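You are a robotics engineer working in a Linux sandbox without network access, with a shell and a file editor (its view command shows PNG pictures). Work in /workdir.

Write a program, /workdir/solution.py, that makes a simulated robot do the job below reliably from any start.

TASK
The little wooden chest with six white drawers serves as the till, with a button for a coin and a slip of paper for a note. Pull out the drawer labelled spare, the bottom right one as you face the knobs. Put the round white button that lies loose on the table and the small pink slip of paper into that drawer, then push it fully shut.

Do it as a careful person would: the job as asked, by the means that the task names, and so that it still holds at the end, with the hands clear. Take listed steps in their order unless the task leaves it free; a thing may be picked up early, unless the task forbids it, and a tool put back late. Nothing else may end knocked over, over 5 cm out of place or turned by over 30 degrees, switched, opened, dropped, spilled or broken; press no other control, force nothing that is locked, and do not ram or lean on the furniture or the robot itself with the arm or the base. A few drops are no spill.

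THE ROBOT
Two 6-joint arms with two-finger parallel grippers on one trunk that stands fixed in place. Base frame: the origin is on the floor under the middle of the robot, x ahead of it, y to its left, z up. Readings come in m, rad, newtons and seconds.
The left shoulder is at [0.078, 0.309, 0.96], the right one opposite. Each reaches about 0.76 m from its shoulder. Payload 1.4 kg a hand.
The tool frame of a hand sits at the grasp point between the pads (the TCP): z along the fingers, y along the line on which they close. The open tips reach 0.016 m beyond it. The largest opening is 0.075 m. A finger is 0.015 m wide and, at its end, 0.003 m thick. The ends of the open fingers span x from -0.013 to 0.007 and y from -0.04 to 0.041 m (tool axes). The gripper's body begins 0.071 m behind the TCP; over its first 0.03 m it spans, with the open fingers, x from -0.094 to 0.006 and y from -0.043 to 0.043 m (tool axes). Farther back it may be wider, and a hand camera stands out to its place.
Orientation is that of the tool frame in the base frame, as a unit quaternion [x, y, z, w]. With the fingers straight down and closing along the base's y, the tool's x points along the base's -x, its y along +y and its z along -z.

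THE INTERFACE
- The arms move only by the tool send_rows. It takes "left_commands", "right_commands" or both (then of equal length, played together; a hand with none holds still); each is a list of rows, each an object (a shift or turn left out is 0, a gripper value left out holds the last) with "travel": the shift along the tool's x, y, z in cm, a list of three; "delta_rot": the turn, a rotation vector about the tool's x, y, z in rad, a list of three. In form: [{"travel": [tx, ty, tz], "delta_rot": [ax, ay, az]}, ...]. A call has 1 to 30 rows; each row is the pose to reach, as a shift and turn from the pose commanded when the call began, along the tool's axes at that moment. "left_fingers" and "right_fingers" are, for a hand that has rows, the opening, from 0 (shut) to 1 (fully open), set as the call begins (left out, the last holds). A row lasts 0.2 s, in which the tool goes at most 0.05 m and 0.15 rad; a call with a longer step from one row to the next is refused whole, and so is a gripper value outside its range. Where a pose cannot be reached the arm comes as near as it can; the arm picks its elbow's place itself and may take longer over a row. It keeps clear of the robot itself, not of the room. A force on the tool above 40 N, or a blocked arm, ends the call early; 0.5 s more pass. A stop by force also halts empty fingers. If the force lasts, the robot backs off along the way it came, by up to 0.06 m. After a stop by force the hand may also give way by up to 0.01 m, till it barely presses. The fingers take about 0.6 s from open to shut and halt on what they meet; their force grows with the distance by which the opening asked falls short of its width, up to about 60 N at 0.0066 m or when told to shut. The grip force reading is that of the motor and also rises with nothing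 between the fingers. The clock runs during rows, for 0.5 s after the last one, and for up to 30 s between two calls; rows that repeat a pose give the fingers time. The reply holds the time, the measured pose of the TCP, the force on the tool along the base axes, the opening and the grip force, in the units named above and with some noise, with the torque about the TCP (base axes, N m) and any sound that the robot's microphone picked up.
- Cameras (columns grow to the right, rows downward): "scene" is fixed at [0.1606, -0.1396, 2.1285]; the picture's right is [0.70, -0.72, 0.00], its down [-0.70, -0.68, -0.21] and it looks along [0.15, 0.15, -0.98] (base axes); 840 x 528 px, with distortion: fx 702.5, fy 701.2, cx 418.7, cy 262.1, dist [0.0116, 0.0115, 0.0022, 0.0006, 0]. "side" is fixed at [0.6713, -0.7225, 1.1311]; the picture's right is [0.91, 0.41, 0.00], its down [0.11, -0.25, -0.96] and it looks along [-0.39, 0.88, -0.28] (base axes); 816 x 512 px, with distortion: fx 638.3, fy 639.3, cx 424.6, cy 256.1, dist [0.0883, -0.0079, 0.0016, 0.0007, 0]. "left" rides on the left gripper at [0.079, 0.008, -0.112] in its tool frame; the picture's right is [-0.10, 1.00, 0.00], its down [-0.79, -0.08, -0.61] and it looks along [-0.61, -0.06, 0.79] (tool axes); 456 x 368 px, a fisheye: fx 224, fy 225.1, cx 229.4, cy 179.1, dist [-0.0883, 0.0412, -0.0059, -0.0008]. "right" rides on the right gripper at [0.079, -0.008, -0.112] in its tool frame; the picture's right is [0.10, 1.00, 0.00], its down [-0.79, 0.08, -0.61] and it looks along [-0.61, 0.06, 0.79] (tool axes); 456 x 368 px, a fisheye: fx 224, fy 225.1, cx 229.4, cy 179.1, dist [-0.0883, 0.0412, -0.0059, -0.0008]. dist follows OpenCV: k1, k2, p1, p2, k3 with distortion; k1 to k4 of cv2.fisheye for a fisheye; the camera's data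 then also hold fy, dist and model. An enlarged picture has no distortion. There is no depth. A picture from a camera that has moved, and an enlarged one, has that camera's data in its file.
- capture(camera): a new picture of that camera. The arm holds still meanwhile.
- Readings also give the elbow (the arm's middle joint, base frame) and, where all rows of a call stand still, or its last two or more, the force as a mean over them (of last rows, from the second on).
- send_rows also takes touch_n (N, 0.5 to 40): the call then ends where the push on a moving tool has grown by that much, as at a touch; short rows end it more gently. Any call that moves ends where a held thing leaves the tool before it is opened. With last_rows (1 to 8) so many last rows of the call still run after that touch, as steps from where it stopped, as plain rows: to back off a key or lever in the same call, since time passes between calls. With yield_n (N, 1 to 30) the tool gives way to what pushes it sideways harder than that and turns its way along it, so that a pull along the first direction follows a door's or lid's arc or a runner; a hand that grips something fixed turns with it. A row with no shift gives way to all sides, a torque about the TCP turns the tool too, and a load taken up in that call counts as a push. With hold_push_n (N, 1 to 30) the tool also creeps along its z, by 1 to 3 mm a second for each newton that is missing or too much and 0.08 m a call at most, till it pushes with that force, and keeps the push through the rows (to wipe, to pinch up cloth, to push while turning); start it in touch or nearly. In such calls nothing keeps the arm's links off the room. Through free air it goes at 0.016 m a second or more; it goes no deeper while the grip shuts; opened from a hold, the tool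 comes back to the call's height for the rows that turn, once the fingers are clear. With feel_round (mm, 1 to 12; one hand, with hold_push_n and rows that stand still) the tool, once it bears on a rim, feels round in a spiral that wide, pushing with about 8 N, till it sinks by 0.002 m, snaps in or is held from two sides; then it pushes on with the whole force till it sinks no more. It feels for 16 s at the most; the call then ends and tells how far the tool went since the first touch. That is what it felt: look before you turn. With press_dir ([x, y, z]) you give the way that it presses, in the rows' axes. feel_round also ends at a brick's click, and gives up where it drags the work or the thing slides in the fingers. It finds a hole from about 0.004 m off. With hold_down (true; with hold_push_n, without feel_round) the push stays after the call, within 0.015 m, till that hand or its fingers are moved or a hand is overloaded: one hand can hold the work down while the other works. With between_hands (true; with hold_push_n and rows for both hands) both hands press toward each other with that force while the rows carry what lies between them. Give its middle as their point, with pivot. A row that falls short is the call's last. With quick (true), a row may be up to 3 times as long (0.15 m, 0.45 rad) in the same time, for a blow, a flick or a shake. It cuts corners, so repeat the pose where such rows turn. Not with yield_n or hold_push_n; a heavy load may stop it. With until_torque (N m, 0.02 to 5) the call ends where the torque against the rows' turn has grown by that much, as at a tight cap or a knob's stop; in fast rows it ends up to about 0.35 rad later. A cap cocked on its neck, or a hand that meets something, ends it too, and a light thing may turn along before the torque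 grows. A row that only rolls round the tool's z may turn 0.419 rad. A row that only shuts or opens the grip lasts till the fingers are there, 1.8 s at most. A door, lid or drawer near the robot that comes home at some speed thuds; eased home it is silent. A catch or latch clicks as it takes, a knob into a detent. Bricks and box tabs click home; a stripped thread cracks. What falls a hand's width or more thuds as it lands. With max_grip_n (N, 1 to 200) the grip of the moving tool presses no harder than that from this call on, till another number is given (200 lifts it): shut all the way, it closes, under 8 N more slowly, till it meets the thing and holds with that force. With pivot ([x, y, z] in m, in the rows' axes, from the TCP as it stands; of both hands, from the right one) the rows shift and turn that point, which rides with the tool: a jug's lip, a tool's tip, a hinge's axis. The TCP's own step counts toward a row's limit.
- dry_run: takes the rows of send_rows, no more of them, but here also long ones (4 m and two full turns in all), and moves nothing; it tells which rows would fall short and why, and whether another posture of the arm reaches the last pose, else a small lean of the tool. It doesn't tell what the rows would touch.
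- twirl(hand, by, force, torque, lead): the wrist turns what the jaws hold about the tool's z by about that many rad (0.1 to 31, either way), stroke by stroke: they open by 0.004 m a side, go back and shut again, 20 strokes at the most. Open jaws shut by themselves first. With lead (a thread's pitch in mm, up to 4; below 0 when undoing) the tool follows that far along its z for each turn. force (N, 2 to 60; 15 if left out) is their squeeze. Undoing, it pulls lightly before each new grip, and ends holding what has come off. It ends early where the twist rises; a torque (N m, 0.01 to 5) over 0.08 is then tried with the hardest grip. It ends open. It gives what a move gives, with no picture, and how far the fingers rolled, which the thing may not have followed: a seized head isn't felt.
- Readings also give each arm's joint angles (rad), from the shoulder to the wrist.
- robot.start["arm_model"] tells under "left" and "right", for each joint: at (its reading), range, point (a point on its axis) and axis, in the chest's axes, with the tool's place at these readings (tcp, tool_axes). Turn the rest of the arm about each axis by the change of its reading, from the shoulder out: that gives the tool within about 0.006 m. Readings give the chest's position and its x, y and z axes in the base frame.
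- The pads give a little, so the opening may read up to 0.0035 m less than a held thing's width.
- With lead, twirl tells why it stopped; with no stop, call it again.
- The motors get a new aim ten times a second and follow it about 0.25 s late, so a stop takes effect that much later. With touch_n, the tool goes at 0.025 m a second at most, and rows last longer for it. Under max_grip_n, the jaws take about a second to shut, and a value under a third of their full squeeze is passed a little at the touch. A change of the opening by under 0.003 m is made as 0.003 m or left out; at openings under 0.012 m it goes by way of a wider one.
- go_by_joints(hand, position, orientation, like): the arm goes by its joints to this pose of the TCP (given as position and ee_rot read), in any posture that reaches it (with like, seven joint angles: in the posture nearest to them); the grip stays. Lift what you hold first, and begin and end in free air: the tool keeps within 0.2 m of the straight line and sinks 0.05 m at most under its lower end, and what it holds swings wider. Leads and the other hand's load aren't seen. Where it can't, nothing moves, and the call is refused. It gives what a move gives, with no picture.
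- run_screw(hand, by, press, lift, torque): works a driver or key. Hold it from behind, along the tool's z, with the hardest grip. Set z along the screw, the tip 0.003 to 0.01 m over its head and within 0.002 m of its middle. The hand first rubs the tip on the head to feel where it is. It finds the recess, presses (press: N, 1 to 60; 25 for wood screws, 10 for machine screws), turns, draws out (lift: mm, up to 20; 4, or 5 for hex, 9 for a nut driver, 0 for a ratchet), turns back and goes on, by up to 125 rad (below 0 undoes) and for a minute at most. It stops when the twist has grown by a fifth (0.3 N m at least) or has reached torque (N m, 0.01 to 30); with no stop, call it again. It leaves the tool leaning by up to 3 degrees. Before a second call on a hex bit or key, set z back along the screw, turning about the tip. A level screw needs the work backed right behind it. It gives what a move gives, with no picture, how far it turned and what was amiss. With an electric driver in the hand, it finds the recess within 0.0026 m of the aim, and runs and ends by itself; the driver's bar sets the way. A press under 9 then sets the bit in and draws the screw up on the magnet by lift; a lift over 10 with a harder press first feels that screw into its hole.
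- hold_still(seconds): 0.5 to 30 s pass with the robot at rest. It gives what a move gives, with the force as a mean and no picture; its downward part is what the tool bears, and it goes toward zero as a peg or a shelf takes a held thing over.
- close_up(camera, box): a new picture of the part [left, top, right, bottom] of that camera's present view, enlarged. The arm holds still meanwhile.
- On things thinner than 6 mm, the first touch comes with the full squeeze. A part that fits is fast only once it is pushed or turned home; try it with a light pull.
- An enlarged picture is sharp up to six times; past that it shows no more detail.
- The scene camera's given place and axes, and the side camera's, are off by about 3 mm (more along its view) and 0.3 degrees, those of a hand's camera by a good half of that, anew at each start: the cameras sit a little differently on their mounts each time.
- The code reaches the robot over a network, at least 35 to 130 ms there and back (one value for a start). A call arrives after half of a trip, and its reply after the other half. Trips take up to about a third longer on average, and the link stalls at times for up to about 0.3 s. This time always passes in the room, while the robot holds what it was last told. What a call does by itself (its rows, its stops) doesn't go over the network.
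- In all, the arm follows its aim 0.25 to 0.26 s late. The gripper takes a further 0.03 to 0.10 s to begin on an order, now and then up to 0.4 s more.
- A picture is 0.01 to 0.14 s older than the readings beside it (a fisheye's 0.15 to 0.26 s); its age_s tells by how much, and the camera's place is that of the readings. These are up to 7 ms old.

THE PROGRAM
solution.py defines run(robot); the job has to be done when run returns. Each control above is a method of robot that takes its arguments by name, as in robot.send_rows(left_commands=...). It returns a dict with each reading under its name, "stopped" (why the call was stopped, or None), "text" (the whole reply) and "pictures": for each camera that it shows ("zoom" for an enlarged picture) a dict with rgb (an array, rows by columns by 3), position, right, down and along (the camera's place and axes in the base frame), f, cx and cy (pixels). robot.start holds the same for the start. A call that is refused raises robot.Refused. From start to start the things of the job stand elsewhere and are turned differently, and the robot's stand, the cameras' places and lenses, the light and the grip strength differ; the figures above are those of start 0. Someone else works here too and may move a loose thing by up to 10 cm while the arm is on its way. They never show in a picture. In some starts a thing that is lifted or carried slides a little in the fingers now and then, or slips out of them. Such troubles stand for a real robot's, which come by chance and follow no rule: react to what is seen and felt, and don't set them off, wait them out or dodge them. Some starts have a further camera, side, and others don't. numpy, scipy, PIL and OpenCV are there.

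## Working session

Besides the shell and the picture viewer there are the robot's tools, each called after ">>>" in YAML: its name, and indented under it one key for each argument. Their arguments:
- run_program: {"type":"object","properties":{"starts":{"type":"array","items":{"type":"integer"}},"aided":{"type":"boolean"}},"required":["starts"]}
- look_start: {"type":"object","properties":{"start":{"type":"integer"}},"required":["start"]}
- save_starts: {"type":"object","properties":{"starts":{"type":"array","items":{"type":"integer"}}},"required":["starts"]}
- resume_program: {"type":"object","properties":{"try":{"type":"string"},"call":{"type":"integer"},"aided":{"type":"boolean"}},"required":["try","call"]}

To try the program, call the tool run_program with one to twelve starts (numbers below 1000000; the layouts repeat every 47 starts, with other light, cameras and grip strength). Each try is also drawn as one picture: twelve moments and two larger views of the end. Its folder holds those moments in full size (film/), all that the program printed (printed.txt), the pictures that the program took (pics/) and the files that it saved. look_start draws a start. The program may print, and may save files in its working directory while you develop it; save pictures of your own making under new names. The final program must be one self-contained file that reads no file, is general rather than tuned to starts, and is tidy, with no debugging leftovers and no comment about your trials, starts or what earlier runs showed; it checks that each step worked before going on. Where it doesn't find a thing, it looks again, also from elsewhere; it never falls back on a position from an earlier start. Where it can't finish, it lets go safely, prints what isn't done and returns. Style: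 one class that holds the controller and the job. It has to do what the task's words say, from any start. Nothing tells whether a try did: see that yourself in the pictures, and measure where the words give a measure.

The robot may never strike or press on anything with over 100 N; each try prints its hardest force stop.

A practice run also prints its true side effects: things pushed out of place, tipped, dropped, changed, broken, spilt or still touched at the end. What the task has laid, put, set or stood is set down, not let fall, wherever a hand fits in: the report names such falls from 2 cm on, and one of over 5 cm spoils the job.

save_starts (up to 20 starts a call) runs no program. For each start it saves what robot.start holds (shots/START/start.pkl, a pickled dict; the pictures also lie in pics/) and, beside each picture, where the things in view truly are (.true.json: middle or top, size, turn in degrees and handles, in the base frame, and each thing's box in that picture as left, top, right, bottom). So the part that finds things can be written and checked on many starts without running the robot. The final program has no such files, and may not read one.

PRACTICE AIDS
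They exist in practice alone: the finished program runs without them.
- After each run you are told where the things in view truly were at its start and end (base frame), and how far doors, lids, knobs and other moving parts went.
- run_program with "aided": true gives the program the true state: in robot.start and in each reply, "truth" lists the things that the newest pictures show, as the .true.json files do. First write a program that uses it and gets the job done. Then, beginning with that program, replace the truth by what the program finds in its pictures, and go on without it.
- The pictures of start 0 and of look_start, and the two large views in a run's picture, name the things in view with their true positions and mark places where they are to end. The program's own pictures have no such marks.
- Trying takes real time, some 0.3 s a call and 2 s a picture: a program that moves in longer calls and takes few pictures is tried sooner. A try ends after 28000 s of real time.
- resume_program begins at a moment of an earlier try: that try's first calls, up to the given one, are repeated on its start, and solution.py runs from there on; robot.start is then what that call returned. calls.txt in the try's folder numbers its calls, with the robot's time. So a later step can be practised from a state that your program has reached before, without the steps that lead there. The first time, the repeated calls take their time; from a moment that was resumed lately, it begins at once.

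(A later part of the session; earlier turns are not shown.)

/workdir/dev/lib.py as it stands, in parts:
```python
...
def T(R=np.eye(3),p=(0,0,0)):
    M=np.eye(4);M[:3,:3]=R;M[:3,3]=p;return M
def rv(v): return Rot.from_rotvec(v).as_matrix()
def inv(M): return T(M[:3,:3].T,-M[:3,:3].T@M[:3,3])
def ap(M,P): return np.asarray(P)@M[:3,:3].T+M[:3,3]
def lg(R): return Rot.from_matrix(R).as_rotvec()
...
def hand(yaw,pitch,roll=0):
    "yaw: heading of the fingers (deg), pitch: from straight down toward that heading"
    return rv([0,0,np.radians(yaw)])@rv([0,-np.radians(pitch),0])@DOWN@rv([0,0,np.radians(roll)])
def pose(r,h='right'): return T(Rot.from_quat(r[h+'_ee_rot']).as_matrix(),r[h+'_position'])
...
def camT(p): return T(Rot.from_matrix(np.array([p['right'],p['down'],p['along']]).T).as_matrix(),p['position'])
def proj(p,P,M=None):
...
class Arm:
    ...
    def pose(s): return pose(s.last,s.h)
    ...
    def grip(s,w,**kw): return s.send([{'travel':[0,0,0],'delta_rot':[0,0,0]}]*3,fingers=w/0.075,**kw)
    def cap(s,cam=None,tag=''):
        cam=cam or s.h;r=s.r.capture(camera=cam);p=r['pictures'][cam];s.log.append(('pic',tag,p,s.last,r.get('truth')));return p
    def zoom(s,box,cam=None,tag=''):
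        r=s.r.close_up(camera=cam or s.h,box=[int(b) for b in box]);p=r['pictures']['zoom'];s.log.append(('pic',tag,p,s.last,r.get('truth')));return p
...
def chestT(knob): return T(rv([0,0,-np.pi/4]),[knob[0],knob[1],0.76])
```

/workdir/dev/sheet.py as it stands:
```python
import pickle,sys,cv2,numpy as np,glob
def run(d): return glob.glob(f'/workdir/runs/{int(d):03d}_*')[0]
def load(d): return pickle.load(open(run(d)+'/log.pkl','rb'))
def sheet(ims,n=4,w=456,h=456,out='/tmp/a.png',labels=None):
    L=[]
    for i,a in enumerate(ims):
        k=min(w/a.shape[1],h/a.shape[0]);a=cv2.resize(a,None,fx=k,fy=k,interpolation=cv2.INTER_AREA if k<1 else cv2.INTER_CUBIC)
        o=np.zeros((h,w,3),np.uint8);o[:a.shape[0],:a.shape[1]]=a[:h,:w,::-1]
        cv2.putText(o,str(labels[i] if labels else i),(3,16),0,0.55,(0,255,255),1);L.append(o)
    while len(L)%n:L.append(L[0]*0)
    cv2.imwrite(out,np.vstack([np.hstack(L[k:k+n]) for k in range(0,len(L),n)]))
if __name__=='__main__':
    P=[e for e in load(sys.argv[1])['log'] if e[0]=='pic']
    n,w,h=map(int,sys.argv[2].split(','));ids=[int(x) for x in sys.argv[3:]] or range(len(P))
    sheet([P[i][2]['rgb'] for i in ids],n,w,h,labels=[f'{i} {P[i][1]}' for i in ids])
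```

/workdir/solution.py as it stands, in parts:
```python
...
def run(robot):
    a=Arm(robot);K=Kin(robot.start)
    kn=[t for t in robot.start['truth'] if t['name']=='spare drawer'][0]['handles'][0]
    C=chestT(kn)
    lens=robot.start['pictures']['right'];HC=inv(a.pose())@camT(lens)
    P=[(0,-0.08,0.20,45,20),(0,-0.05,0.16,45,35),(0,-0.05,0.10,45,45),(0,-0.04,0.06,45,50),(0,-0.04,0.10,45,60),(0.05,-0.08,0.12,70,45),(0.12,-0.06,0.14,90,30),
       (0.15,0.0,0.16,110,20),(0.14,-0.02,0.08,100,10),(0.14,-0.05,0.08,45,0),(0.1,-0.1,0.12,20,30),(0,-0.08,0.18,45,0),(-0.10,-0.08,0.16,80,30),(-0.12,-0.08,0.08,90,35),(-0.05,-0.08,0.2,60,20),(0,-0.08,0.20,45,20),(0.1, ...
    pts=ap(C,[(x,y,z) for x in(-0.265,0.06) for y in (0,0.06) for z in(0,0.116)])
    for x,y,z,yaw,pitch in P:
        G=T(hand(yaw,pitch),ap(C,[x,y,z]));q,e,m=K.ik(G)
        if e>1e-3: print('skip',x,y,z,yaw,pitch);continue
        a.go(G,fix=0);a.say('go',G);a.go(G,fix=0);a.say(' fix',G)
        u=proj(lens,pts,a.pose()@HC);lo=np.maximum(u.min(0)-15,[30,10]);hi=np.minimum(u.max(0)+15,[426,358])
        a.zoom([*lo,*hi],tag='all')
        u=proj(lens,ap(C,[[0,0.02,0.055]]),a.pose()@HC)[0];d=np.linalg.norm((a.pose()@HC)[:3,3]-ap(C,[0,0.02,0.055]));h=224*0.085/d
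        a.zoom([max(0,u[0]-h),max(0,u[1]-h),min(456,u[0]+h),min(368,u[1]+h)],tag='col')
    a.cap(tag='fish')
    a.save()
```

```bash
cd /workdir; cat > dev/track.py <<'E'
from lib import *
from scipy.ndimage import map_coordinates
def samples(eye):
    "points on the chest's outlines, their tangents and a step to the whiter side"
    P=[];D=[];N=[]
    def line(a,b,n,step=0.006):
        a,b=np.array(a,float),np.array(b,float);L=np.linalg.norm(b-a);k=max(2,int(L/step))
        for t in (np.arange(k)+.5)/k: P.append(a+(b-a)*t);D.append((b-a)/L);N.append(n)
    f=-0.0055
    for cx in (0,-.104,-.208):
        for cz in (0,.056):
            if eye[1]>-0.03: continue
            line((cx-.045,f,cz+.0077),(cx+.045,f,cz+.0077),(0,0,1))
            if cz==0: line((cx-.045,f+.0005,.0552),(cx+.045,f+.0005,.0552),(0,0,-1))
            for s in (-1,1):
                y=f if (eye[0]-(cx+s*.048))*s<0 else 0
                line((cx+s*.048,y,cz+.01),(cx+s*.048,y,cz+.053),(-s,0,0),0.004)
            c=np.array([cx,-.0195,cz+.0253]);S=np.array([.0079,.0046,.0079]);v=(eye-c)/S;v/=np.linalg.norm(v)
            e1=np.cross(v,[0,0,1]);e1/=np.linalg.norm(e1);e2=np.cross(v,e1)
            for t in np.arange(16)*np.pi/8:
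                r=(e1*np.cos(t)+e2*np.sin(t))*S;d=(e2*np.cos(t)-e1*np.sin(t))*S;p=c+r
                b=p+(p-eye)*(f-p[1])/(p-eye)[1]
                if .0095<b[2]%.056<.052 and b[2]<.11 and abs(b[0]-cx)<.045 and np.hypot(b[0]-cx,b[2]-c[2])>.005:
                    P.append(p);D.append(d/np.linalg.norm(d));N.append(r/np.linalg.norm(r))
    if eye[2]>.13 and eye[1]<-0.02: line((-.26,0,.118),(.052,0,.118),(0,1,0))
    if eye[2]>.16: 
        line((-.26,.13,.118),(.052,.13,.118),(0,0,0),0.01)
        if eye[0]<.045: line((.055,.003,.118),(.055,.127,.118),(0,0,0))
    if eye[0]>.08: line((.055,.003,0),(.055,.127,0),(0,0,1),.004); line((.055,.13,.003),(.055,.13,.115),(0,0,0))
    return np.array(P),np.array(D),np.array(N,float)
def feat(rgb,s):
    a=cv2.GaussianBlur(rgb.astype(np.float32),(0,0),s)
    return np.log(a[...,2]+0.25*a[...,1]+10)
def samp(F,uv): 
    return cv2.remap(F,uv[...,0].astype(np.float32),uv[...,1].astype(np.float32),cv2.INTER_LINEAR,borderMode=cv2.BORDER_CONSTANT,borderValue=np.nan)
def hidden(Pt,eye,w):
    "behind fingers or gripper body (tool coords)"
    h=np.zeros(len(Pt),bool);d=Pt-eye;d/=np.linalg.norm(d,axis=1)[:,None]
    for t in np.arange(0.06,0.17,0.004):
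        x,y,z=(eye+d*t).T;y=np.abs(y)
        h|=(z<.02)&(z>-.06)&(x<.012+np.clip(-z*.4,0,.01))&(x>-.02+np.minimum(z,0))&(y>w/2-.003)&(y<w/2+.007+(.016-z)*.33)
        h|=(z<-.053)&(x<.02)&(y<.065)
    return h
def normals(p,M,P,D,N):
    u=proj(p,P,M);t=proj(p,P+1e-3*D,M)-u;n=np.c_[-t[:,1],t[:,0]];n/=np.linalg.norm(n,axis=1)[:,None]
    sg=np.sign(((proj(p,P+1e-3*N,M)-u)*n).sum(1));pol=np.abs(N).sum(1)>0
    return u,n*np.where(pol,sg,1)[:,None],pol
def fit(p,M0,HC,w,dbg=None):
    M=M0.copy();rgb=p['rgb'];H,W=rgb.shape[:2]
    def vis(M):
        P,D,N=samples(M[:3,3]);k=~hidden(ap(HC@inv(M),P),HC[:3,3],w)&(ap(inv(M),P)[:,2]>0.03);return P[k],D[k],N[k]
    P,D,N=vis(M);u,n,pol=normals(p,M,P,D,N)
    d=np.median(np.linalg.norm(P-M[:3,3],axis=1));mm=np.median(np.linalg.norm(proj(p,P+1e-3*M[:3,0],M)-u,axis=1))
    F=feat(rgb,max(1,1.5*mm));g=np.radians(np.arange(-7,7.1,0.7));best=(-1e9,None)
    X=ap(inv(M),P);ax=X.mean(0);ax/=np.linalg.norm(ax);e1=np.cross(ax,[0,1,0]);e1/=np.linalg.norm(e1);e2=np.cross(ax,e1)
    for r in np.radians([-6,-4,-2,0,2,4,6]):
        Ws=np.array([a*e1+b*e2+r*ax for a in g for b in g]);Y=np.einsum('kij,nj->kni',Rot.from_rotvec(Ws).as_matrix(),X)
        U=Y[...,:2]/Y[...,2:]*p['f']+[p['cx'],p['cy']]
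        e=np.nan_to_num(samp(F,U+n*2*mm)-samp(F,U-n*2*mm));e=np.where(pol,e,0.5*np.abs(e));sc=np.clip(e,-.2,.2).mean(1)
        if sc.max()>best[0]:best=(sc.max(),Ws[sc.argmax()])
    M=M@T(rv(-best[1]))
    for reach,bl in ((7,1.2),(5,1),(4,.7),(2.5,.5),(2,.4),(1.5,.4)):
        P,D,N=vis(M);u,n,pol=normals(p,M,P,D,N);F=feat(rgb,max(0.8,bl*mm))
        ts=np.arange(-reach*mm-1,reach*mm+1.01,0.25);U=u[:,None]+ts[None,:,None]*n[:,None]
        e=np.nan_to_num(samp(F,U+n[:,None]*.8)-samp(F,U-n[:,None]*.8));e=np.where(pol[:,None],e,np.abs(e))
        k=(e*np.exp(-.5*(ts/(reach*mm+1))**2)).argmax(1);st=e[np.arange(len(k)),k];ok=(st>0.03)&(k>0)&(k<len(ts)-1)
        tgt=u+ts[k][:,None]*n;sg=max(.5,reach*mm/5)
        def res(x):
            A=M@T(rv(x[:3]),x[3:]);E=inv(M0)@A
            r=((proj(p,P[ok],A)-tgt[ok])*n[ok]).sum(1)/sg
            return np.r_[np.sign(r)*np.sqrt(np.log1p(r*r)),lg(E[:3,:3])/.07,E[:3,3]/.012]
        x=least_squares(res,np.zeros(6),x_scale=[.01]*3+[.003]*3).x;M=M@T(rv(x[:3]),x[3:])
    r=((proj(p,P,M)-tgt)*n).sum(1);good=ok&(np.abs(r)<max(1,.7*mm));ins=(u>3).all(1)&(u[:,0]<W-3)&(u[:,1]<H-3)
    if dbg is not None:
        im=cv2.resize((255*(rgb/255.)**.7).astype(np.uint8),None,fx=2,fy=2)
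        for q,gd in zip(proj(p,P,M),good): cv2.circle(im,tuple(int(v) for v in np.clip(2*q+1,-9,9999)),2,(0,255,0) if gd else (255,0,255),-1)
        dbg.append(im)
    return M,good.sum(),ins.sum(),best[0]
E
cat > /tmp/t.py <<'E'
import sys;sys.path.insert(0,'/workdir/dev')
from track import *
from sheet import *
np.set_printoptions(precision=1,suppress=True,linewidth=200)
D=load(sys.argv[1]);P=[e for e in D['log'] if e[0]=='pic' and e[1] in('all','col')]
kn=[t for t in D['start']['truth'] if t['name']=='spare drawer'][0]['handles'][0]
C=chestT(kn)@T(p=[0,0.0195,0]);dbg=[];out=[]
for i,e in enumerate(P):
    p=e[2];H=pose(e[3]);HC=inv(H)@camT(p)
    M,g,n,sc=fit(p,inv(C)@camT(p),HC,.075,dbg);Ht=C@M@inv(HC)
    print(i,e[1],g,n,round(sc,3),'dp',1000*(Ht[:3,3]-H[:3,3]),'dr',np.degrees(lg(Ht[:3,:3]@H[:3,:3].T)),'tool',np.degrees(lg(H[:3,:3].T@Ht[:3,:3])),np.degrees(e[3]['right_joint angles']).round()[J])
    out.append((np.array(e[3]['right_joint angles'])[J],H,Ht,g,n,e[1],e[3]['right_ft_force']))
pickle.dump(out,open(f'/tmp/cal{sys.argv[1]}.pkl','wb'))
sheet([dbg[i] for i in (0,1,6,12,14,16)],3,520,520)
E
time python3 /tmp/t.py 5
```

```text
0 all 269 375 0.124 dp [-1.5 -3.7  4. ] dr [ 0.1 -0.4 -0.5] tool [ 0.3 -0.3  0.4] [37. 13. 94. 52. 87. -8.]
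1 col 100 158 0.08 dp [ 7.2 12.2 -1.1] dr [-2.5  1.2 -1. ] tool [1.2 2.7 0.6] [37. 13. 94. 52. 87. -8.]
2 all 256 376 0.12 dp [-2.5 -2.9  2.3] dr [-0.5 -0.   0.4] tool [ 0.1  0.3 -0.5] [ 37.  10. 112.  23.  85.  -7.]
3 col 147 168 0.079 dp [-3.9 -3.7  1.9] dr [-0.4 -0.4  0.1] tool [ 0.4  0.  -0.4] [ 37.  10. 112.  23.  85.  -7.]
4 all 217 306 0.154 dp [-2.6 -5.5  2. ] dr [ 0.1 -0.5  0.6] tool [-0.2 -0.4 -0.6] [ 36.  11. 132.  -8.  84.  -6.]
5 col 108 132 0.079 dp [-3.6 -5.9  1.9] dr [-0.  -0.5  0.4] tool [-0.  -0.3 -0.5] [ 36.  11. 132.  -8.  84.  -6.]
6 all 163 248 0.147 dp [-2.9 -5.5  1. ] dr [ 0.6 -1.1  0.7] tool [-0.3 -1.2 -0.7] [ 36.  19. 137. -26.  83.  -6.]
7 col 89 101 0.074 dp [-3.5 -5.8  1.2] dr [ 0.2 -0.8  0.5] tool [-0.1 -0.7 -0.6] [ 36.  19. 137. -26.  83.  -6.]
8 all 223 323 0.122 dp [-4.1 -5.6 -0. ] dr [ 0.2 -0.7  0.6] tool [-0.4 -0.7 -0.6] [ 35.  12. 144. -36.  82.  -5.]
9 col 127 162 0.084 dp [-4.7 -6.6 -0. ] dr [ 0.4 -0.9  0.7] tool [-0.4 -0.9 -0.7] [ 35.  12. 144. -36.  82.  -5.]
10 all 254 337 0.142 dp [-2.8 -5.9  3.6] dr [ 0.2 -0.7 -0.1] tool [ 0.5 -0.4 -0.4] [ 20.  10. 125.  13.  57. -40.]
11 col 197 225 0.12 dp [-3.1 -5.5  3.2] dr [ 0.  -0.6 -0.2] tool [ 0.5 -0.2 -0.2] [ 20.  10. 125.  13.  57. -40.]
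12 all 148 184 0.123 dp [-0.8 -5.7  4.4] dr [ 0.7 -0.6 -0.1] tool [ 0.6 -0.7 -0.2] [ 16.  30.  84.  57.  61. -72.]
13 col 136 176 0.119 dp [-0.8 -5.3  4.5] dr [ 0.5 -0.6 -0.2] tool [ 0.6 -0.5 -0.1] [ 16.  30.  84.  57.  61. -72.]
14 all 39 43 0.185 dp [ 6.6 -2.6 -0.9] dr [0.5 2.2 1. ] tool [-2.2 -0.9 -0.6] [ 23.  50.  64.  64.  80. -77.]
15 col 39 41 0.173 dp [ 4.8 -4.5  1.8] dr [0.3 1.  0.6] tool [-1.  -0.4 -0.4] [ 23.  50.  64.  64.  80. -77.]
16 all 123 243 0.104 dp [ 6.5 -2.3 -3.8] dr [ 3.  -0.4  2.2] tool [-1.9 -2.4 -2.2] [ 22.  54.  58.  68.  90. -23.]
17 col 137 230 0.101 dp [ 4.4 -1.4 -1.1] dr [ 2.2 -0.5  1.7] tool [-1.2 -1.9 -1.7] [ 22.  54.  58.  68.  90. -23.]
18 all 179 214 0.101 dp [-3.  -3.2  3.9] dr [ 0.  -0.4  0.1] tool [ 0.  -0.4 -0.2] [ 23.  12. 118.  21.  91.   2.]
19 col 167 200 0.095 dp [-3.5 -3.3  3.8] dr [ 0.  -0.4 -0. ] tool [ 0.1 -0.4 -0.1] [ 23.  12. 118.  21.  91.   2.]
20 all 169 235 0.112 dp [-0.2  1.   1.9] dr [-0.8 -0.5 -0.8] tool [0.9 0.2 0.8] [38. 34. 70. 76. 90. -7.]
21 col 119 145 0.109 dp [-1.1 -2.   3.2] dr [-0.2 -0.7 -0.3] tool [ 0.6 -0.4  0.3] [38. 34. 70. 76. 90. -7.]
22 all 264 384 0.116 dp [ 0.5 -7.   1.5] dr [-0.3 -0.4  0.1] tool [ 0.4  0.3 -0.3] [ 49.   9. 111.  34.  75. -27.]
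23 col 161 214 0.075 dp [-0.2 -7.3  1.3] dr [-0.3 -0.6  0.2] tool [ 0.5  0.2 -0.4] [ 49.   9. 111.  34.  75. -27.]
24 all 158 250 0.117 dp [ 6.4 -6.8  1.6] dr [-0.5  0.5  1.8] tool [-1.4  0.5 -1.2] [ 50.  16. 124.  12.  68. -35.]
25 col 160 250 0.113 dp [ 6.  -7.9  0.2] dr [0.1 0.  2.1] tool [-1.2 -0.1 -1.7] [ 50.  16. 124.  12.  68. -35.]
26 all 243 326 0.12 dp [-3.6 -2.8  1.6] dr [-0.  -0.8  0.2] tool [ 0.6 -0.4 -0.4] [ 45.  13.  94.  53.  84. -14.]
27 col 125 161 0.082 dp [-2.9 -2.6  2.4] dr [-0.3 -0.5  0.1] tool [ 0.5 -0.  -0.3] [ 45.  13.  94.  53.  84. -14.]
28 all 259 371 0.119 dp [-2.7 -1.9  2.7] dr [-0.1 -0.2  0.2] tool [ 0.2 -0.1 -0.3] [37. 14. 94. 53. 88. -7.]
29 col 138 168 0.08 dp [-3.4 -2.1  2.8] dr [-0.2 -0.4  0.1] tool [ 0.4 -0.1 -0.2] [37. 14. 94. 53. 88. -7.]
30 all 198 250 0.116 dp [-2.  -4.1  4.8] dr [ 0.  -0.5 -0.3] tool [ 0.6 -0.2  0.1] [ 20.  18.  82.  66.  75. -48.]
31 col 143 176 0.097 dp [-2.8 -4.2  5.3] dr [-0.2 -0.7 -0.4] tool [ 0.8 -0.1  0.1] [ 20.  18.  82.  66.  75. -48.]
32 all 279 373 0.135 dp [-1.6 -3.3  2.3] dr [-0.1 -0.3 -0.1] tool [ 0.3 -0.2 -0. ] [37. 13. 94. 53. 87. -8.]
33 col 141 169 0.082 dp [-2.2 -3.4  2.5] dr [-0.2 -0.4 -0.2] tool [ 0.5 -0.1  0. ] [37. 13. 94. 53. 87. -8.]
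real	0m7.521s
user	0m7.552s
sys	0m0.395s
```

View /tmp/a.png

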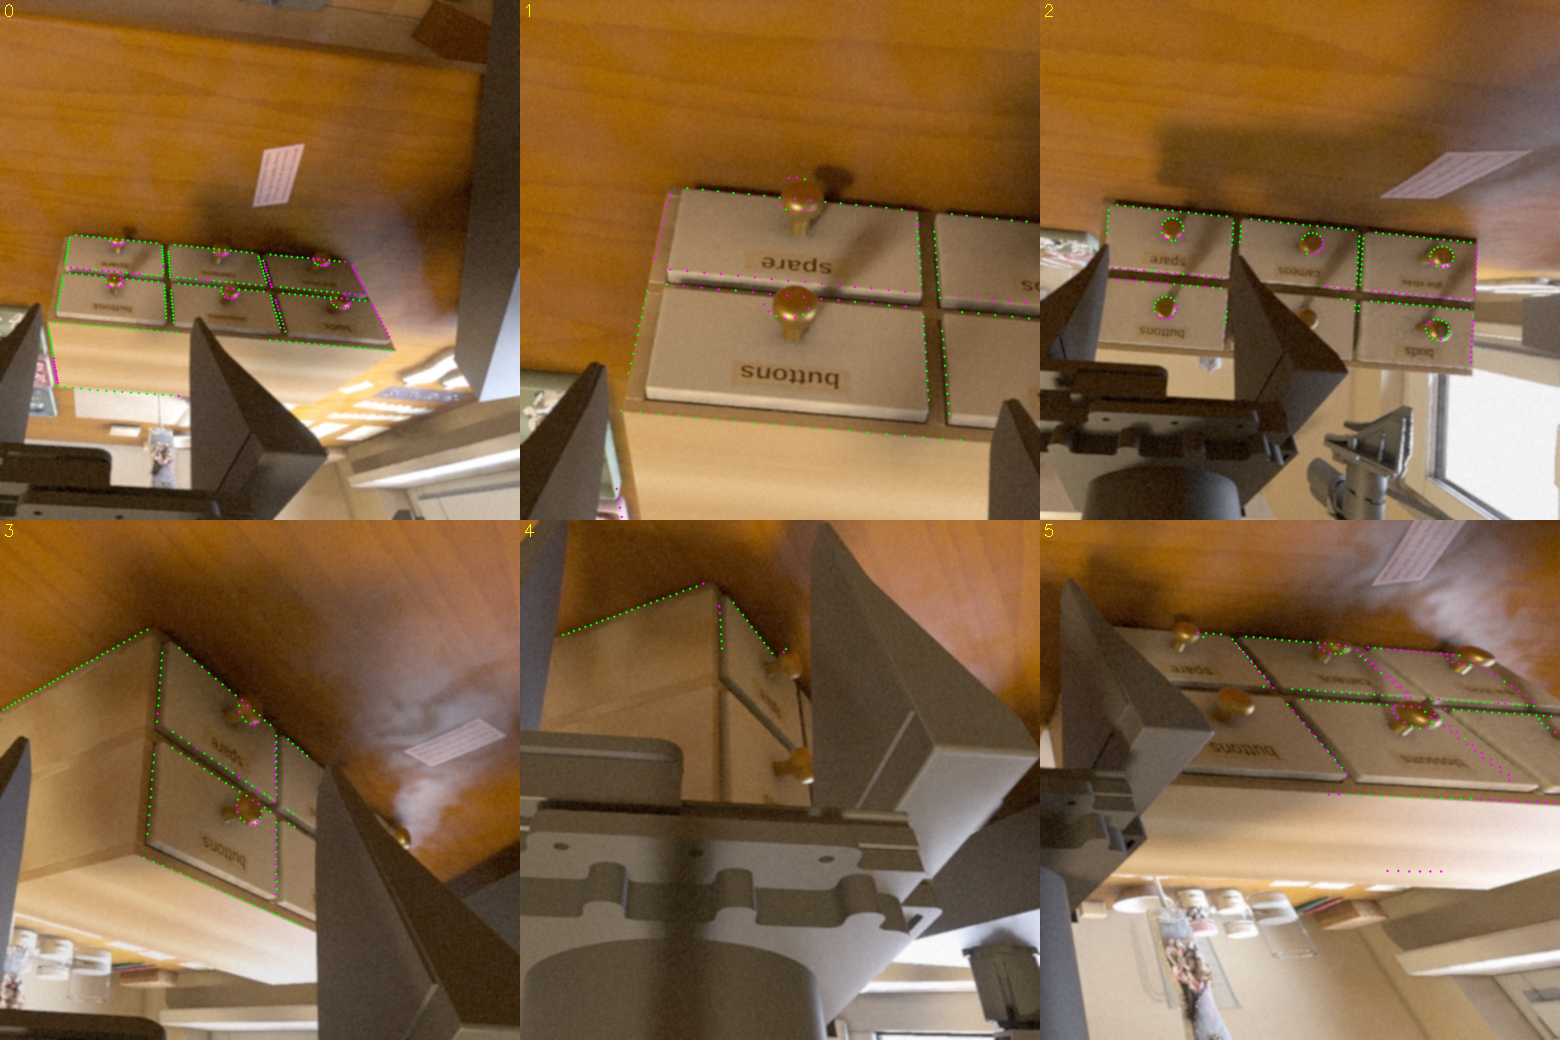

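```bash
cd /workdir
sed -i "s/a.go(G,fix=0);a.say('go',G);a.go(G,fix=0);a.say(' fix',G)/a.go(G,fix=0)/; s/print('skip',x,y,z,yaw,pitch);continue/continue/" solution.py
python3 - <<'E'
s=open('/workdir/solution.py').read()
s=s.replace("    a.cap(tag='fish')","""    a.cap(tag='fish')
    for w in (0.03,0.0):
        a.grip(w);u=proj(lens,ap(inv(HC),[[0,0,0.005]]),np.eye(4))[0];a.zoom([u[0]-40,u[1]-40,u[0]+40,u[1]+40],tag='tips')""")
open('/workdir/solution.py','w').write(s)
E
```

```text
(no output)
```

>>> run_program:
  starts: [2,10,25]
  aided: true

```text
start 2: the program ran to its end; ended at 31 s after 56 calls; force stops 0; side effects: none; picture: runs/006_start2/film.png
truly, at the start (base frame, m): spare drawer middle [0.459, 0.03, 0.782], slid to 0.0 (shut 0.0, open 0.095); button middle [0.486, -0.246, 0.762], turned -58.0 degrees; pink offcut of collage paper middle [0.276, 0.035, 0.761], its own corners [[0.276, 0.006, 0.76], [0.301, 0.05, 0.76], [0.275, 0.065, 0.76], [0.25, 0.021, 0.76]], 100% lying open; brown offcut of collage paper middle [0.283, 0.544, 0.761], its own corners [[0.263, 0.523, 0.76], [0.311, 0.537, 0.76], [0.302, 0.566, 0.76], [0.255, 0.552, 0.76]], 100% lying open; papered torso middle [0.171, 0.517, 0.766], turned -45.0 degrees; buds drawer middle [0.312, 0.177, 0.838], slid to 0.0 (shut 0.0, open 0.095); pearl flourish middle [0.23, 0.611, 0.762], turned -45.0 degrees; peach-rose dress form middle [0.504, 0.361, 0.779], turned -38.0 degrees; white torso middle [0.118, 0.57, 0.766], turned -45.0 degrees; glue sticks drawer middle [0.312, 0.177, 0.782], slid to 0.0 (shut 0.0, open 0.095); pearl flourish middle [0.201, 0.64, 0.762], turned -45.0 degrees; pearl-trimmed dress form middle [0.581, 0.314, 0.872], turned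 -57.0 degrees; flourish card middle [0.187, 0.654, 0.76], turned -45.0 degrees; kraft paper sheet middle [0.534, 0.379, 0.761], its own corners [[0.218, 0.398, 0.76], [0.564, 0.052, 0.76], [0.861, 0.35, 0.76], [0.516, 0.695, 0.76]], 100% lying open; rhinestone flourish middle [0.172, 0.669, 0.762], turned -45.0 degrees; buttons drawer middle [0.459, 0.03, 0.838], slid to 0.0 (shut 0.0, open 0.095)
truly, at the end (base frame, m): spare drawer middle [0.459, 0.03, 0.782], slid to 0.0 (shut 0.0, open 0.095); button middle [0.486, -0.246, 0.762], turned -58.0 degrees; pink offcut of collage paper middle [0.276, 0.035, 0.761], its own corners [[0.276, 0.006, 0.76], [0.301, 0.05, 0.76], [0.275, 0.065, 0.76], [0.25, 0.021, 0.76]], 100% lying open; buttons drawer middle [0.459, 0.03, 0.838], slid to 0.0 (shut 0.0, open 0.095); button middle [0.475, 0.045, 0.829], turned 115.0 degrees; button middle [0.495, 0.025, 0.829], turned 155.0 degrees; blossoms drawer middle [0.386, 0.103, 0.838], slid to 0.0 (shut 0.0, open 0.095); trim chest middle [0.4, 0.117, 0.819], turned -45.0 degrees; rose cameo middle [0.408, 0.087, 0.773], turned -45.0 degrees; cameos drawer middle [0.386, 0.103, 0.782], slid to 0.0 (shut 0.0, open 0.095); brown offcut of collage paper middle [0.283, 0.544, 0.761], its own corners [[0.263, 0.523, 0.76], [0.311, 0.537, 0.76], [0.302, 0.566, 0.76], [0.255, 0.552, 0.76]], 100% lying open; buds drawer middle [0.312, 0.177, 0.838], slid to 0.0 (shut 0.0, open 0.095); papered torso middle [0.171, 0.517, 0.766], turned -45.0 degrees; glue sticks drawer middle [0.312, 0.177, 0.782], slid to 0.0 (shut 0.0, open 0.095); pearl flourish middle [0.23, 0.611, 0.762], turned -45.0 degrees; peach-rose dress form middle [0.504, 0.361, 0.779], turned -38.0 degrees
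truly, parts that move: spare drawer slides from 0 (shut) to 95 (open) mm: 0 at the start, 0 to 0 on the way, 0 at the end; buds drawer slides from 0 (shut) to 95 (open) mm: 0 at the start, 0 to 0 on the way, 0 at the end; glue sticks drawer slides from 0 (shut) to 95 (open) mm: 0 at the start, 0 to 0 on the way, 0 at the end; buttons drawer slides from 0 (shut) to 95 (open) mm: 0 at the start, 0 to 0 on the way, 0 at the end; blossoms drawer slides from 0 (shut) to 95 (open) mm: 0 at the start, 0 to 0 on the way, 0 at the end; cameos drawer slides from 0 (shut) to 95 (open) mm: 0 at the start, 0 to 0 on the way, 0 at the end

start 10: the program ran to its end; ended at 32 s after 53 calls; force stops 0; side effects: none; picture: runs/006_start10/film.png
truly, at the start (base frame, m): spare drawer middle [0.495, 0.065, 0.782], slid to 0.0 (shut 0.0, open 0.095); button middle [0.515, -0.153, 0.762], turned -65.0 degrees; pink offcut of collage paper middle [0.311, 0.071, 0.761], its own corners [[0.312, 0.042, 0.76], [0.337, 0.085, 0.76], [0.311, 0.1, 0.76], [0.286, 0.057, 0.76]], 100% lying open; buds drawer middle [0.348, 0.212, 0.838], slid to 0.0 (shut 0.0, open 0.095); blossoms drawer middle [0.421, 0.139, 0.838], slid to 0.0 (shut 0.0, open 0.095); trim chest middle [0.435, 0.152, 0.819], turned -45.0 degrees; glue sticks drawer middle [0.348, 0.212, 0.782], slid to 0.0 (shut 0.0, open 0.095); cameos drawer middle [0.421, 0.139, 0.782], slid to 0.0 (shut 0.0, open 0.095); buttons drawer middle [0.495, 0.065, 0.838], slid to 0.0 (shut 0.0, open 0.095); pearl-trimmed dress form middle [0.616, 0.35, 0.872], turned -57.0 degrees; peach-rose dress form middle [0.539, 0.396, 0.779], turned -38.0 degrees; white paper rose middle [0.662, 0.054, 0.772], turned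 -180.0 degrees
truly, at the end (base frame, m): spare drawer middle [0.495, 0.065, 0.782], slid to 0.0 (shut 0.0, open 0.095); button middle [0.515, -0.153, 0.762], turned -65.0 degrees; pink offcut of collage paper middle [0.311, 0.071, 0.761], its own corners [[0.312, 0.042, 0.76], [0.337, 0.085, 0.76], [0.311, 0.1, 0.76], [0.286, 0.057, 0.76]], 100% lying open; buttons drawer middle [0.495, 0.065, 0.838], slid to 0.0 (shut 0.0, open 0.095); buds drawer middle [0.348, 0.212, 0.838], slid to 0.0 (shut 0.0, open 0.095); blossoms drawer middle [0.421, 0.139, 0.838], slid to 0.0 (shut 0.0, open 0.095); button middle [0.51, 0.08, 0.829], turned 115.0 degrees; button middle [0.53, 0.061, 0.829], turned 155.0 degrees; trim chest middle [0.435, 0.152, 0.819], turned -45.0 degrees; glue sticks drawer middle [0.348, 0.212, 0.782], slid to 0.0 (shut 0.0, open 0.095); cameos drawer middle [0.421, 0.139, 0.782], slid to 0.0 (shut 0.0, open 0.095); white paper rose middle [0.662, 0.054, 0.772], turned -180.0 degrees; white paper rose middle [0.696, 0.019, 0.772], turned -82.0 degrees; green rose tray middle [0.696, 0.053, 0.767], turned -45.0 degrees; white paper rose middle [0.697, 0.088, 0.772], turned -126.0 degrees; pearl-trimmed dress form middle [0.616, 0.35, 0.872], turned -57.0 degrees
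truly, parts that move: spare drawer slides from 0 (shut) to 95 (open) mm: 0 at the start, 0 to 0 on the way, 0 at the end; buds drawer slides from 0 (shut) to 95 (open) mm: 0 at the start, 0 to 0 on the way, 0 at the end; blossoms drawer slides from 0 (shut) to 95 (open) mm: 0 at the start, 0 to 0 on the way, 0 at the end; glue sticks drawer slides from 0 (shut) to 95 (open) mm: 0 at the start, 0 to 0 on the way, 0 at the end; cameos drawer slides from 0 (shut) to 95 (open) mm: 0 at the start, 0 to 0 on the way, 0 at the end; buttons drawer slides from 0 (shut) to 95 (open) mm: 0 at the start, 0 to 0 on the way, 0 at the end

start 25: the program ran to its end; ended at 32 s after 59 calls; force stops 0; side effects: none; picture: runs/006_start25/film.png
truly, at the start (base frame, m): spare drawer middle [0.424, 0.065, 0.782], slid to 0.0 (shut 0.0, open 0.095); button middle [0.296, -0.045, 0.762], turned 151.0 degrees; pink offcut of collage paper middle [0.24, 0.071, 0.761], its own corners [[0.241, 0.042, 0.76], [0.266, 0.085, 0.76], [0.24, 0.1, 0.76], [0.215, 0.057, 0.76]], 100% lying open; blossoms drawer middle [0.351, 0.138, 0.838], slid to 0.0 (shut 0.0, open 0.095); buds drawer middle [0.277, 0.212, 0.838], slid to 0.0 (shut 0.0, open 0.095); trim chest middle [0.364, 0.152, 0.819], turned -45.0 degrees; buttons drawer middle [0.424, 0.065, 0.838], slid to 0.0 (shut 0.0, open 0.095); cameos drawer middle [0.351, 0.138, 0.782], slid to 0.0 (shut 0.0, open 0.095); glue sticks drawer middle [0.277, 0.212, 0.782], slid to 0.0 (shut 0.0, open 0.095); pearl-trimmed dress form middle [0.546, 0.35, 0.872], turned -57.0 degrees; white paper rose middle [0.592, 0.053, 0.772], turned -180.0 degrees; peach-rose dress form middle [0.468, 0.396, 0.779], turned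 -38.0 degrees; white paper rose middle [0.626, 0.088, 0.772], turned -126.0 degrees; green rose tray middle [0.626, 0.053, 0.767], turned -45.0 degrees; white paper rose middle [0.625, 0.019, 0.772], turned -82.0 degrees; kraft paper sheet middle [0.499, 0.414, 0.761], its own corners [[0.183, 0.433, 0.76], [0.528, 0.087, 0.76], [0.826, 0.385, 0.76], [0.481, 0.73, 0.76]], 100% lying open
truly, at the end (base frame, m): spare drawer middle [0.424, 0.065, 0.782], slid to 0.0 (shut 0.0, open 0.095); button middle [0.296, -0.045, 0.762], turned 151.0 degrees; pink offcut of collage paper middle [0.24, 0.071, 0.761], its own corners [[0.241, 0.042, 0.76], [0.266, 0.085, 0.76], [0.24, 0.1, 0.76], [0.215, 0.057, 0.76]], 100% lying open; blossoms drawer middle [0.351, 0.138, 0.838], slid to 0.0 (shut 0.0, open 0.095); buds drawer middle [0.277, 0.212, 0.838], slid to 0.0 (shut 0.0, open 0.095); buttons drawer middle [0.424, 0.065, 0.838], slid to 0.0 (shut 0.0, open 0.095); trim chest middle [0.364, 0.152, 0.819], turned -45.0 degrees; cameos drawer middle [0.351, 0.138, 0.782], slid to 0.0 (shut 0.0, open 0.095); glue sticks drawer middle [0.277, 0.212, 0.782], slid to 0.0 (shut 0.0, open 0.095); rose cameo middle [0.373, 0.122, 0.773], turned -45.0 degrees; white paper rose middle [0.592, 0.053, 0.772], turned -180.0 degrees; pearl-trimmed dress form middle [0.546, 0.35, 0.872], turned -57.0 degrees; white paper rose middle [0.625, 0.019, 0.772], turned -82.0 degrees; green rose tray middle [0.626, 0.053, 0.767], turned -45.0 degrees; white paper rose middle [0.626, 0.088, 0.772], turned -126.0 degrees; peach-rose dress form middle [0.468, 0.396, 0.779], turned -38.0 degrees
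truly, parts that move: spare drawer slides from 0 (shut) to 95 (open) mm: 0 at the start, 0 to 0 on the way, 0 at the end; blossoms drawer slides from 0 (shut) to 95 (open) mm: 0 at the start, 0 to 0 on the way, 0 at the end; buds drawer slides from 0 (shut) to 95 (open) mm: 0 at the start, 0 to 0 on the way, 0 at the end; buttons drawer slides from 0 (shut) to 95 (open) mm: 0 at the start, 0 to 0 on the way, 0 at the end; cameos drawer slides from 0 (shut) to 95 (open) mm: 0 at the start, 0 to 0 on the way, 0 at the end; glue sticks drawer slides from 0 (shut) to 95 (open) mm: 0 at the start, 0 to 0 on the way, 0 at the end
```

```bash
cd /workdir; python3 - <<'E'
s=open('dev/sheet.py').read()
s=s.replace("def run(d): return glob.glob(f'/workdir/runs/{int(d):03d}_*')[0]","def run(d):\n    d=str(d).split('_');return glob.glob(f'/workdir/runs/{int(d[0]):03d}_'+(f'start{d[1]}' if d[1:] else '*'))[0]")
open('dev/sheet.py','w').write(s)
s=open('/tmp/t.py').read()
s=s.replace("    print(i,e[1]","    if e[1]=='all':print(i,e[1]").replace("'tool',np.degrees(lg(H[:3,:3].T@Ht[:3,:3])),","")
open('dev/evalcal.py','w').write(s)
E
for r in 6_2 6_10 6_25; do echo $r; python3 dev/evalcal.py $r; done; python3 - <<'E'
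import sys;sys.path.insert(0,'dev')
from sheet import *
from lib import *
ims=[]
for r in ('6_2','6_10','6_25'):
    P=[e for e in load(r)['log'] if e[0]=='pic']
    ims.append(P[0][2]['rgb'])
    for e in P[-2:]:
        p=e[2];im=(255*(p['rgb']/255.)**.6).astype(np.uint8);w=e[3]['right_grip_width']
        for u in proj(p,ap(pose(e[3]),[[x,s*w/2,z] for s in(-1,1) for x,z in((0,0),(0,.016),(.005,.016),(-.005,.016))])): cv2.circle(im,tuple(int(v) for v in u),2,(0,255,0),-1)
        ims.append(im)
sheet(ims,3,380,380)
E
```

```text
6_2
0 all 306 381 0.114 dp [-0.4  1.4  1.1] dr [-0.9 -2.4  1.8] [37. 13. 93. 53. 88. -7.]
2 all 270 364 0.13 dp [-0.9  2.3  1.6] dr [-1.3 -2.5  1.8] [ 37.  10. 112.  24.  85.  -7.]
4 all 242 317 0.144 dp [-1.9  0.9  2.3] dr [-1.5 -2.7  1.2] [ 36.  10. 132.  -8.  83.  -7.]
6 all 201 248 0.158 dp [-1.7  0.2  2.9] dr [-1.1 -3.4  1. ] [ 36.  19. 138. -26.  83.  -6.]
8 all 245 319 0.141 dp [-2.7  1.4  3.3] dr [-1.3 -3.2  0.7] [ 35.  13. 144. -36.  82.  -5.]
10 all 260 330 0.149 dp [-2.   1.2  1.5] dr [-1.  -3.6  0.8] [ 19.   9. 126.  12.  57. -40.]
12 all 154 189 0.133 dp [-1.1  0.2  1.8] dr [-0.8 -3.2  1.9] [ 16.  29.  85.  56.  61. -72.]
14 all 38 38 0.18 dp [ 7.3  4.7 -3.1] dr [-0.   0.8  3.9] [ 22.  50.  65.  63.  81. -77.]
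16 all 85 206 0.102 dp [ 2.4 -0.1 -2.6] dr [ 3.6 -5.2  4.4] [ 22.  54.  58.  68.  90. -23.]
18 all 161 204 0.096 dp [-1.6  0.   2.5] dr [-1.8 -2.1  1.5] [ 22.  12. 117.  21.  91.   2.]
20 all 158 220 0.103 dp [ 0.8  3.3 -0.6] dr [-0.8 -2.5  1.8] [38. 32. 72. 75. 90. -6.]
22 all 282 381 0.13 dp [-0.   0.7  0.3] dr [-0.7 -3.   1.5] [ 49.  10. 110.  34.  75. -27.]
24 all 227 298 0.143 dp [0.5 0.8 1.3] dr [-0.2 -3.7  1.1] [ 50.  14. 125.  12.  68. -35.]
26 all 276 338 0.135 dp [-1.   3.8  2.2] dr [ 0.3 -3.4  2.3] [ 45.  13.  95.  53.  84. -15.]
28 all 276 359 0.129 dp [-1.4  1.3 -0.1] dr [-0.8 -2.4  2.4] [37. 13. 95. 52. 87. -7.]
30 all 200 222 0.125 dp [-1.6  1.3  1.9] dr [-1.1 -2.6  1.9] [ 20.  18.  83.  66.  76. -47.]
32 all 283 359 0.114 dp [-0.1  1.1  0.3] dr [-0.9 -2.4  2.2] [37. 14. 94. 53. 86. -8.]
6_10
0 all 268 373 0.126 dp [0.  4.  5.1] dr [ 2.2 -2.5  2.7] [37. 24. 80. 57. 88. -6.]
2 all 264 375 0.138 dp [-0.4  3.   8.4] dr [ 1.3 -2.7  2.9] [38. 21. 98. 27. 86. -6.]
4 all 233 328 0.161 dp [-5.2  2.1  8.6] dr [ 1.4 -3.5  3.3] [ 37.  20. 120.  -5.  84.  -6.]
6 all 201 284 0.148 dp [-5.6  1.9 10.4] dr [ 1.5 -4.3  3. ] [ 37.  26. 125. -22.  84.  -5.]
8 all 229 333 0.131 dp [-5.9  1.6 10.8] dr [ 0.8 -4.2  2.9] [ 36.  21. 131. -31.  83.  -4.]
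10 all 275 367 0.131 dp [-3.4  1.5 10.4] dr [ 1.6 -4.9  1.9] [ 23.  18. 116.  11.  59. -36.]
12 all 161 203 0.141 dp [1.2 2.  6.7] dr [ 2.2 -4.5  2.4] [ 19.  40.  68.  61.  61. -68.]
14 all 46 52 0.14 dp [15.3 13.2 16.1] dr [ 7.4 -6.6  0. ] [ 24.  73.  22.  84.  80. -75.]
16 all 198 234 0.111 dp [-2.1  1.6  8. ] dr [ 1.  -3.1  2.9] [ 25.  21. 106.  23.  92.   3.]
18 all 177 254 0.116 dp [ 1.   5.4 -0.2] dr [ 2.9 -1.9  2.2] [39. 47. 45. 87. 91. -5.]
20 all 244 349 0.131 dp [1.5 4.6 7.3] dr [ 2.2 -2.6  2. ] [ 46.  21.  97.  34.  79. -25.]
22 all 275 378 0.151 dp [0.2 5.4 8. ] dr [ 2.5 -2.8  2.2] [ 48.  21. 102.  30.  75. -28.]
24 all 213 305 0.128 dp [-2.3  6.6  3.4] dr [ 2.7 -2.2  3.2] [ 46.  24.  82.  62.  81. -19.]
26 all 274 379 0.125 dp [-2.7  5.1  5.6] dr [ 1.9 -2.6  3.4] [38. 24. 78. 54. 86. -5.]
28 all 218 286 0.12 dp [-0.4  2.9  5.8] dr [ 2.  -3.9  2.5] [ 23.  28.  67.  69.  76. -44.]
30 all 263 365 0.121 dp [0.1 4.3 5.1] dr [ 2.4 -2.3  3. ] [38. 26. 77. 58. 87. -7.]
6_25
0 all 235 322 0.123 dp [ 2.9 -5.7 -4.5] dr [-3.8  2.7  3.3] [45. 12. 96. 53. 90.  1.]
2 all 241 359 0.112 dp [ 4.6 -6.5 -8.3] dr [-5.4  2.4  3.5] [ 45.  10. 113.  23.  90.   0.]
4 all 200 272 0.11 dp [  3.9 -10.7 -12.6] dr [-4.7  1.2  5.1] [ 45.   9. 132.  -8.  90.  -0.]
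6 all 151 200 0.114 dp [  4.4 -10.8 -12.6] dr [-4.5  0.4  4.3] [ 45.  19. 139. -27.  90.  -0.]
8 all 218 283 0.101 dp [  7.1 -10.2 -16. ] dr [-5.4  0.1  3.8] [ 45.  12. 145. -36.  90.  -0.]
10 all 236 285 0.131 dp [ 2.3 -6.3 -8.5] dr [-1.2  0.   3.8] [ 29.   5. 132.   6.  62. -31.]
12 all 167 204 0.132 dp [ 2.4 -5.  -1. ] dr [1.2 1.1 4.3] [ 22.  23.  94.  49.  62. -65.]
14 all 106 244 0.082 dp [  3.8   7.3 -22.4] dr [2.2 5.9 3.8] [ 24.  50.  46.  83.  70. -85.]
16 all 30 30 0.182 dp [ 1.5  1.3 -3.5] dr [-1.   2.5  5.2] [ 29.  47.  71.  60.  81. -71.]
18 all 93 213 0.117 dp [  1.4 -21.7  -1.1] dr [ 5.3 -0.9  5.8] [ 28.  47.  68.  64.  90. -18.]
20 all 175 211 0.084 dp [ 1.3 -8.  -7. ] dr [-2.5  3.2  5.2] [ 30.   9. 121.  21.  95.   9.]
22 all 144 194 0.132 dp [ 5.6 -5.8 -2.4] dr [-0.8  3.2  2.5] [45. 31. 73. 75. 91.  1.]
24 all 266 372 0.122 dp [  9.4 -11.9  -8.6] dr [-2.7  1.3  4.4] [ 57.  11. 109.  33.  79. -20.]
26 all 200 237 0.103 dp [ 10.2 -14.5  -9.2] dr [-2.3 -0.1  4.1] [ 58.  16. 123.   9.  72. -27.]
28 all 237 282 0.135 dp [ 5.4 -8.1 -6.2] dr [-1.6  1.6  5.5] [53. 13. 95. 52. 87. -8.]
30 all 223 306 0.139 dp [ 1.5 -2.4 -5.5] dr [-3.6  2.6  4.6] [45. 13. 95. 52. 90.  0.]
32 all 185 205 0.133 dp [ 0.4 -4.3 -3.1] dr [-0.3  2.2  4.6] [ 28.  12.  89.  62.  77. -40.]
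34 all 240 335 0.134 dp [ 3.9 -4.6 -4.4] dr [-3.6  2.5  3.9] [45. 13. 94. 53. 89. -1.]
```

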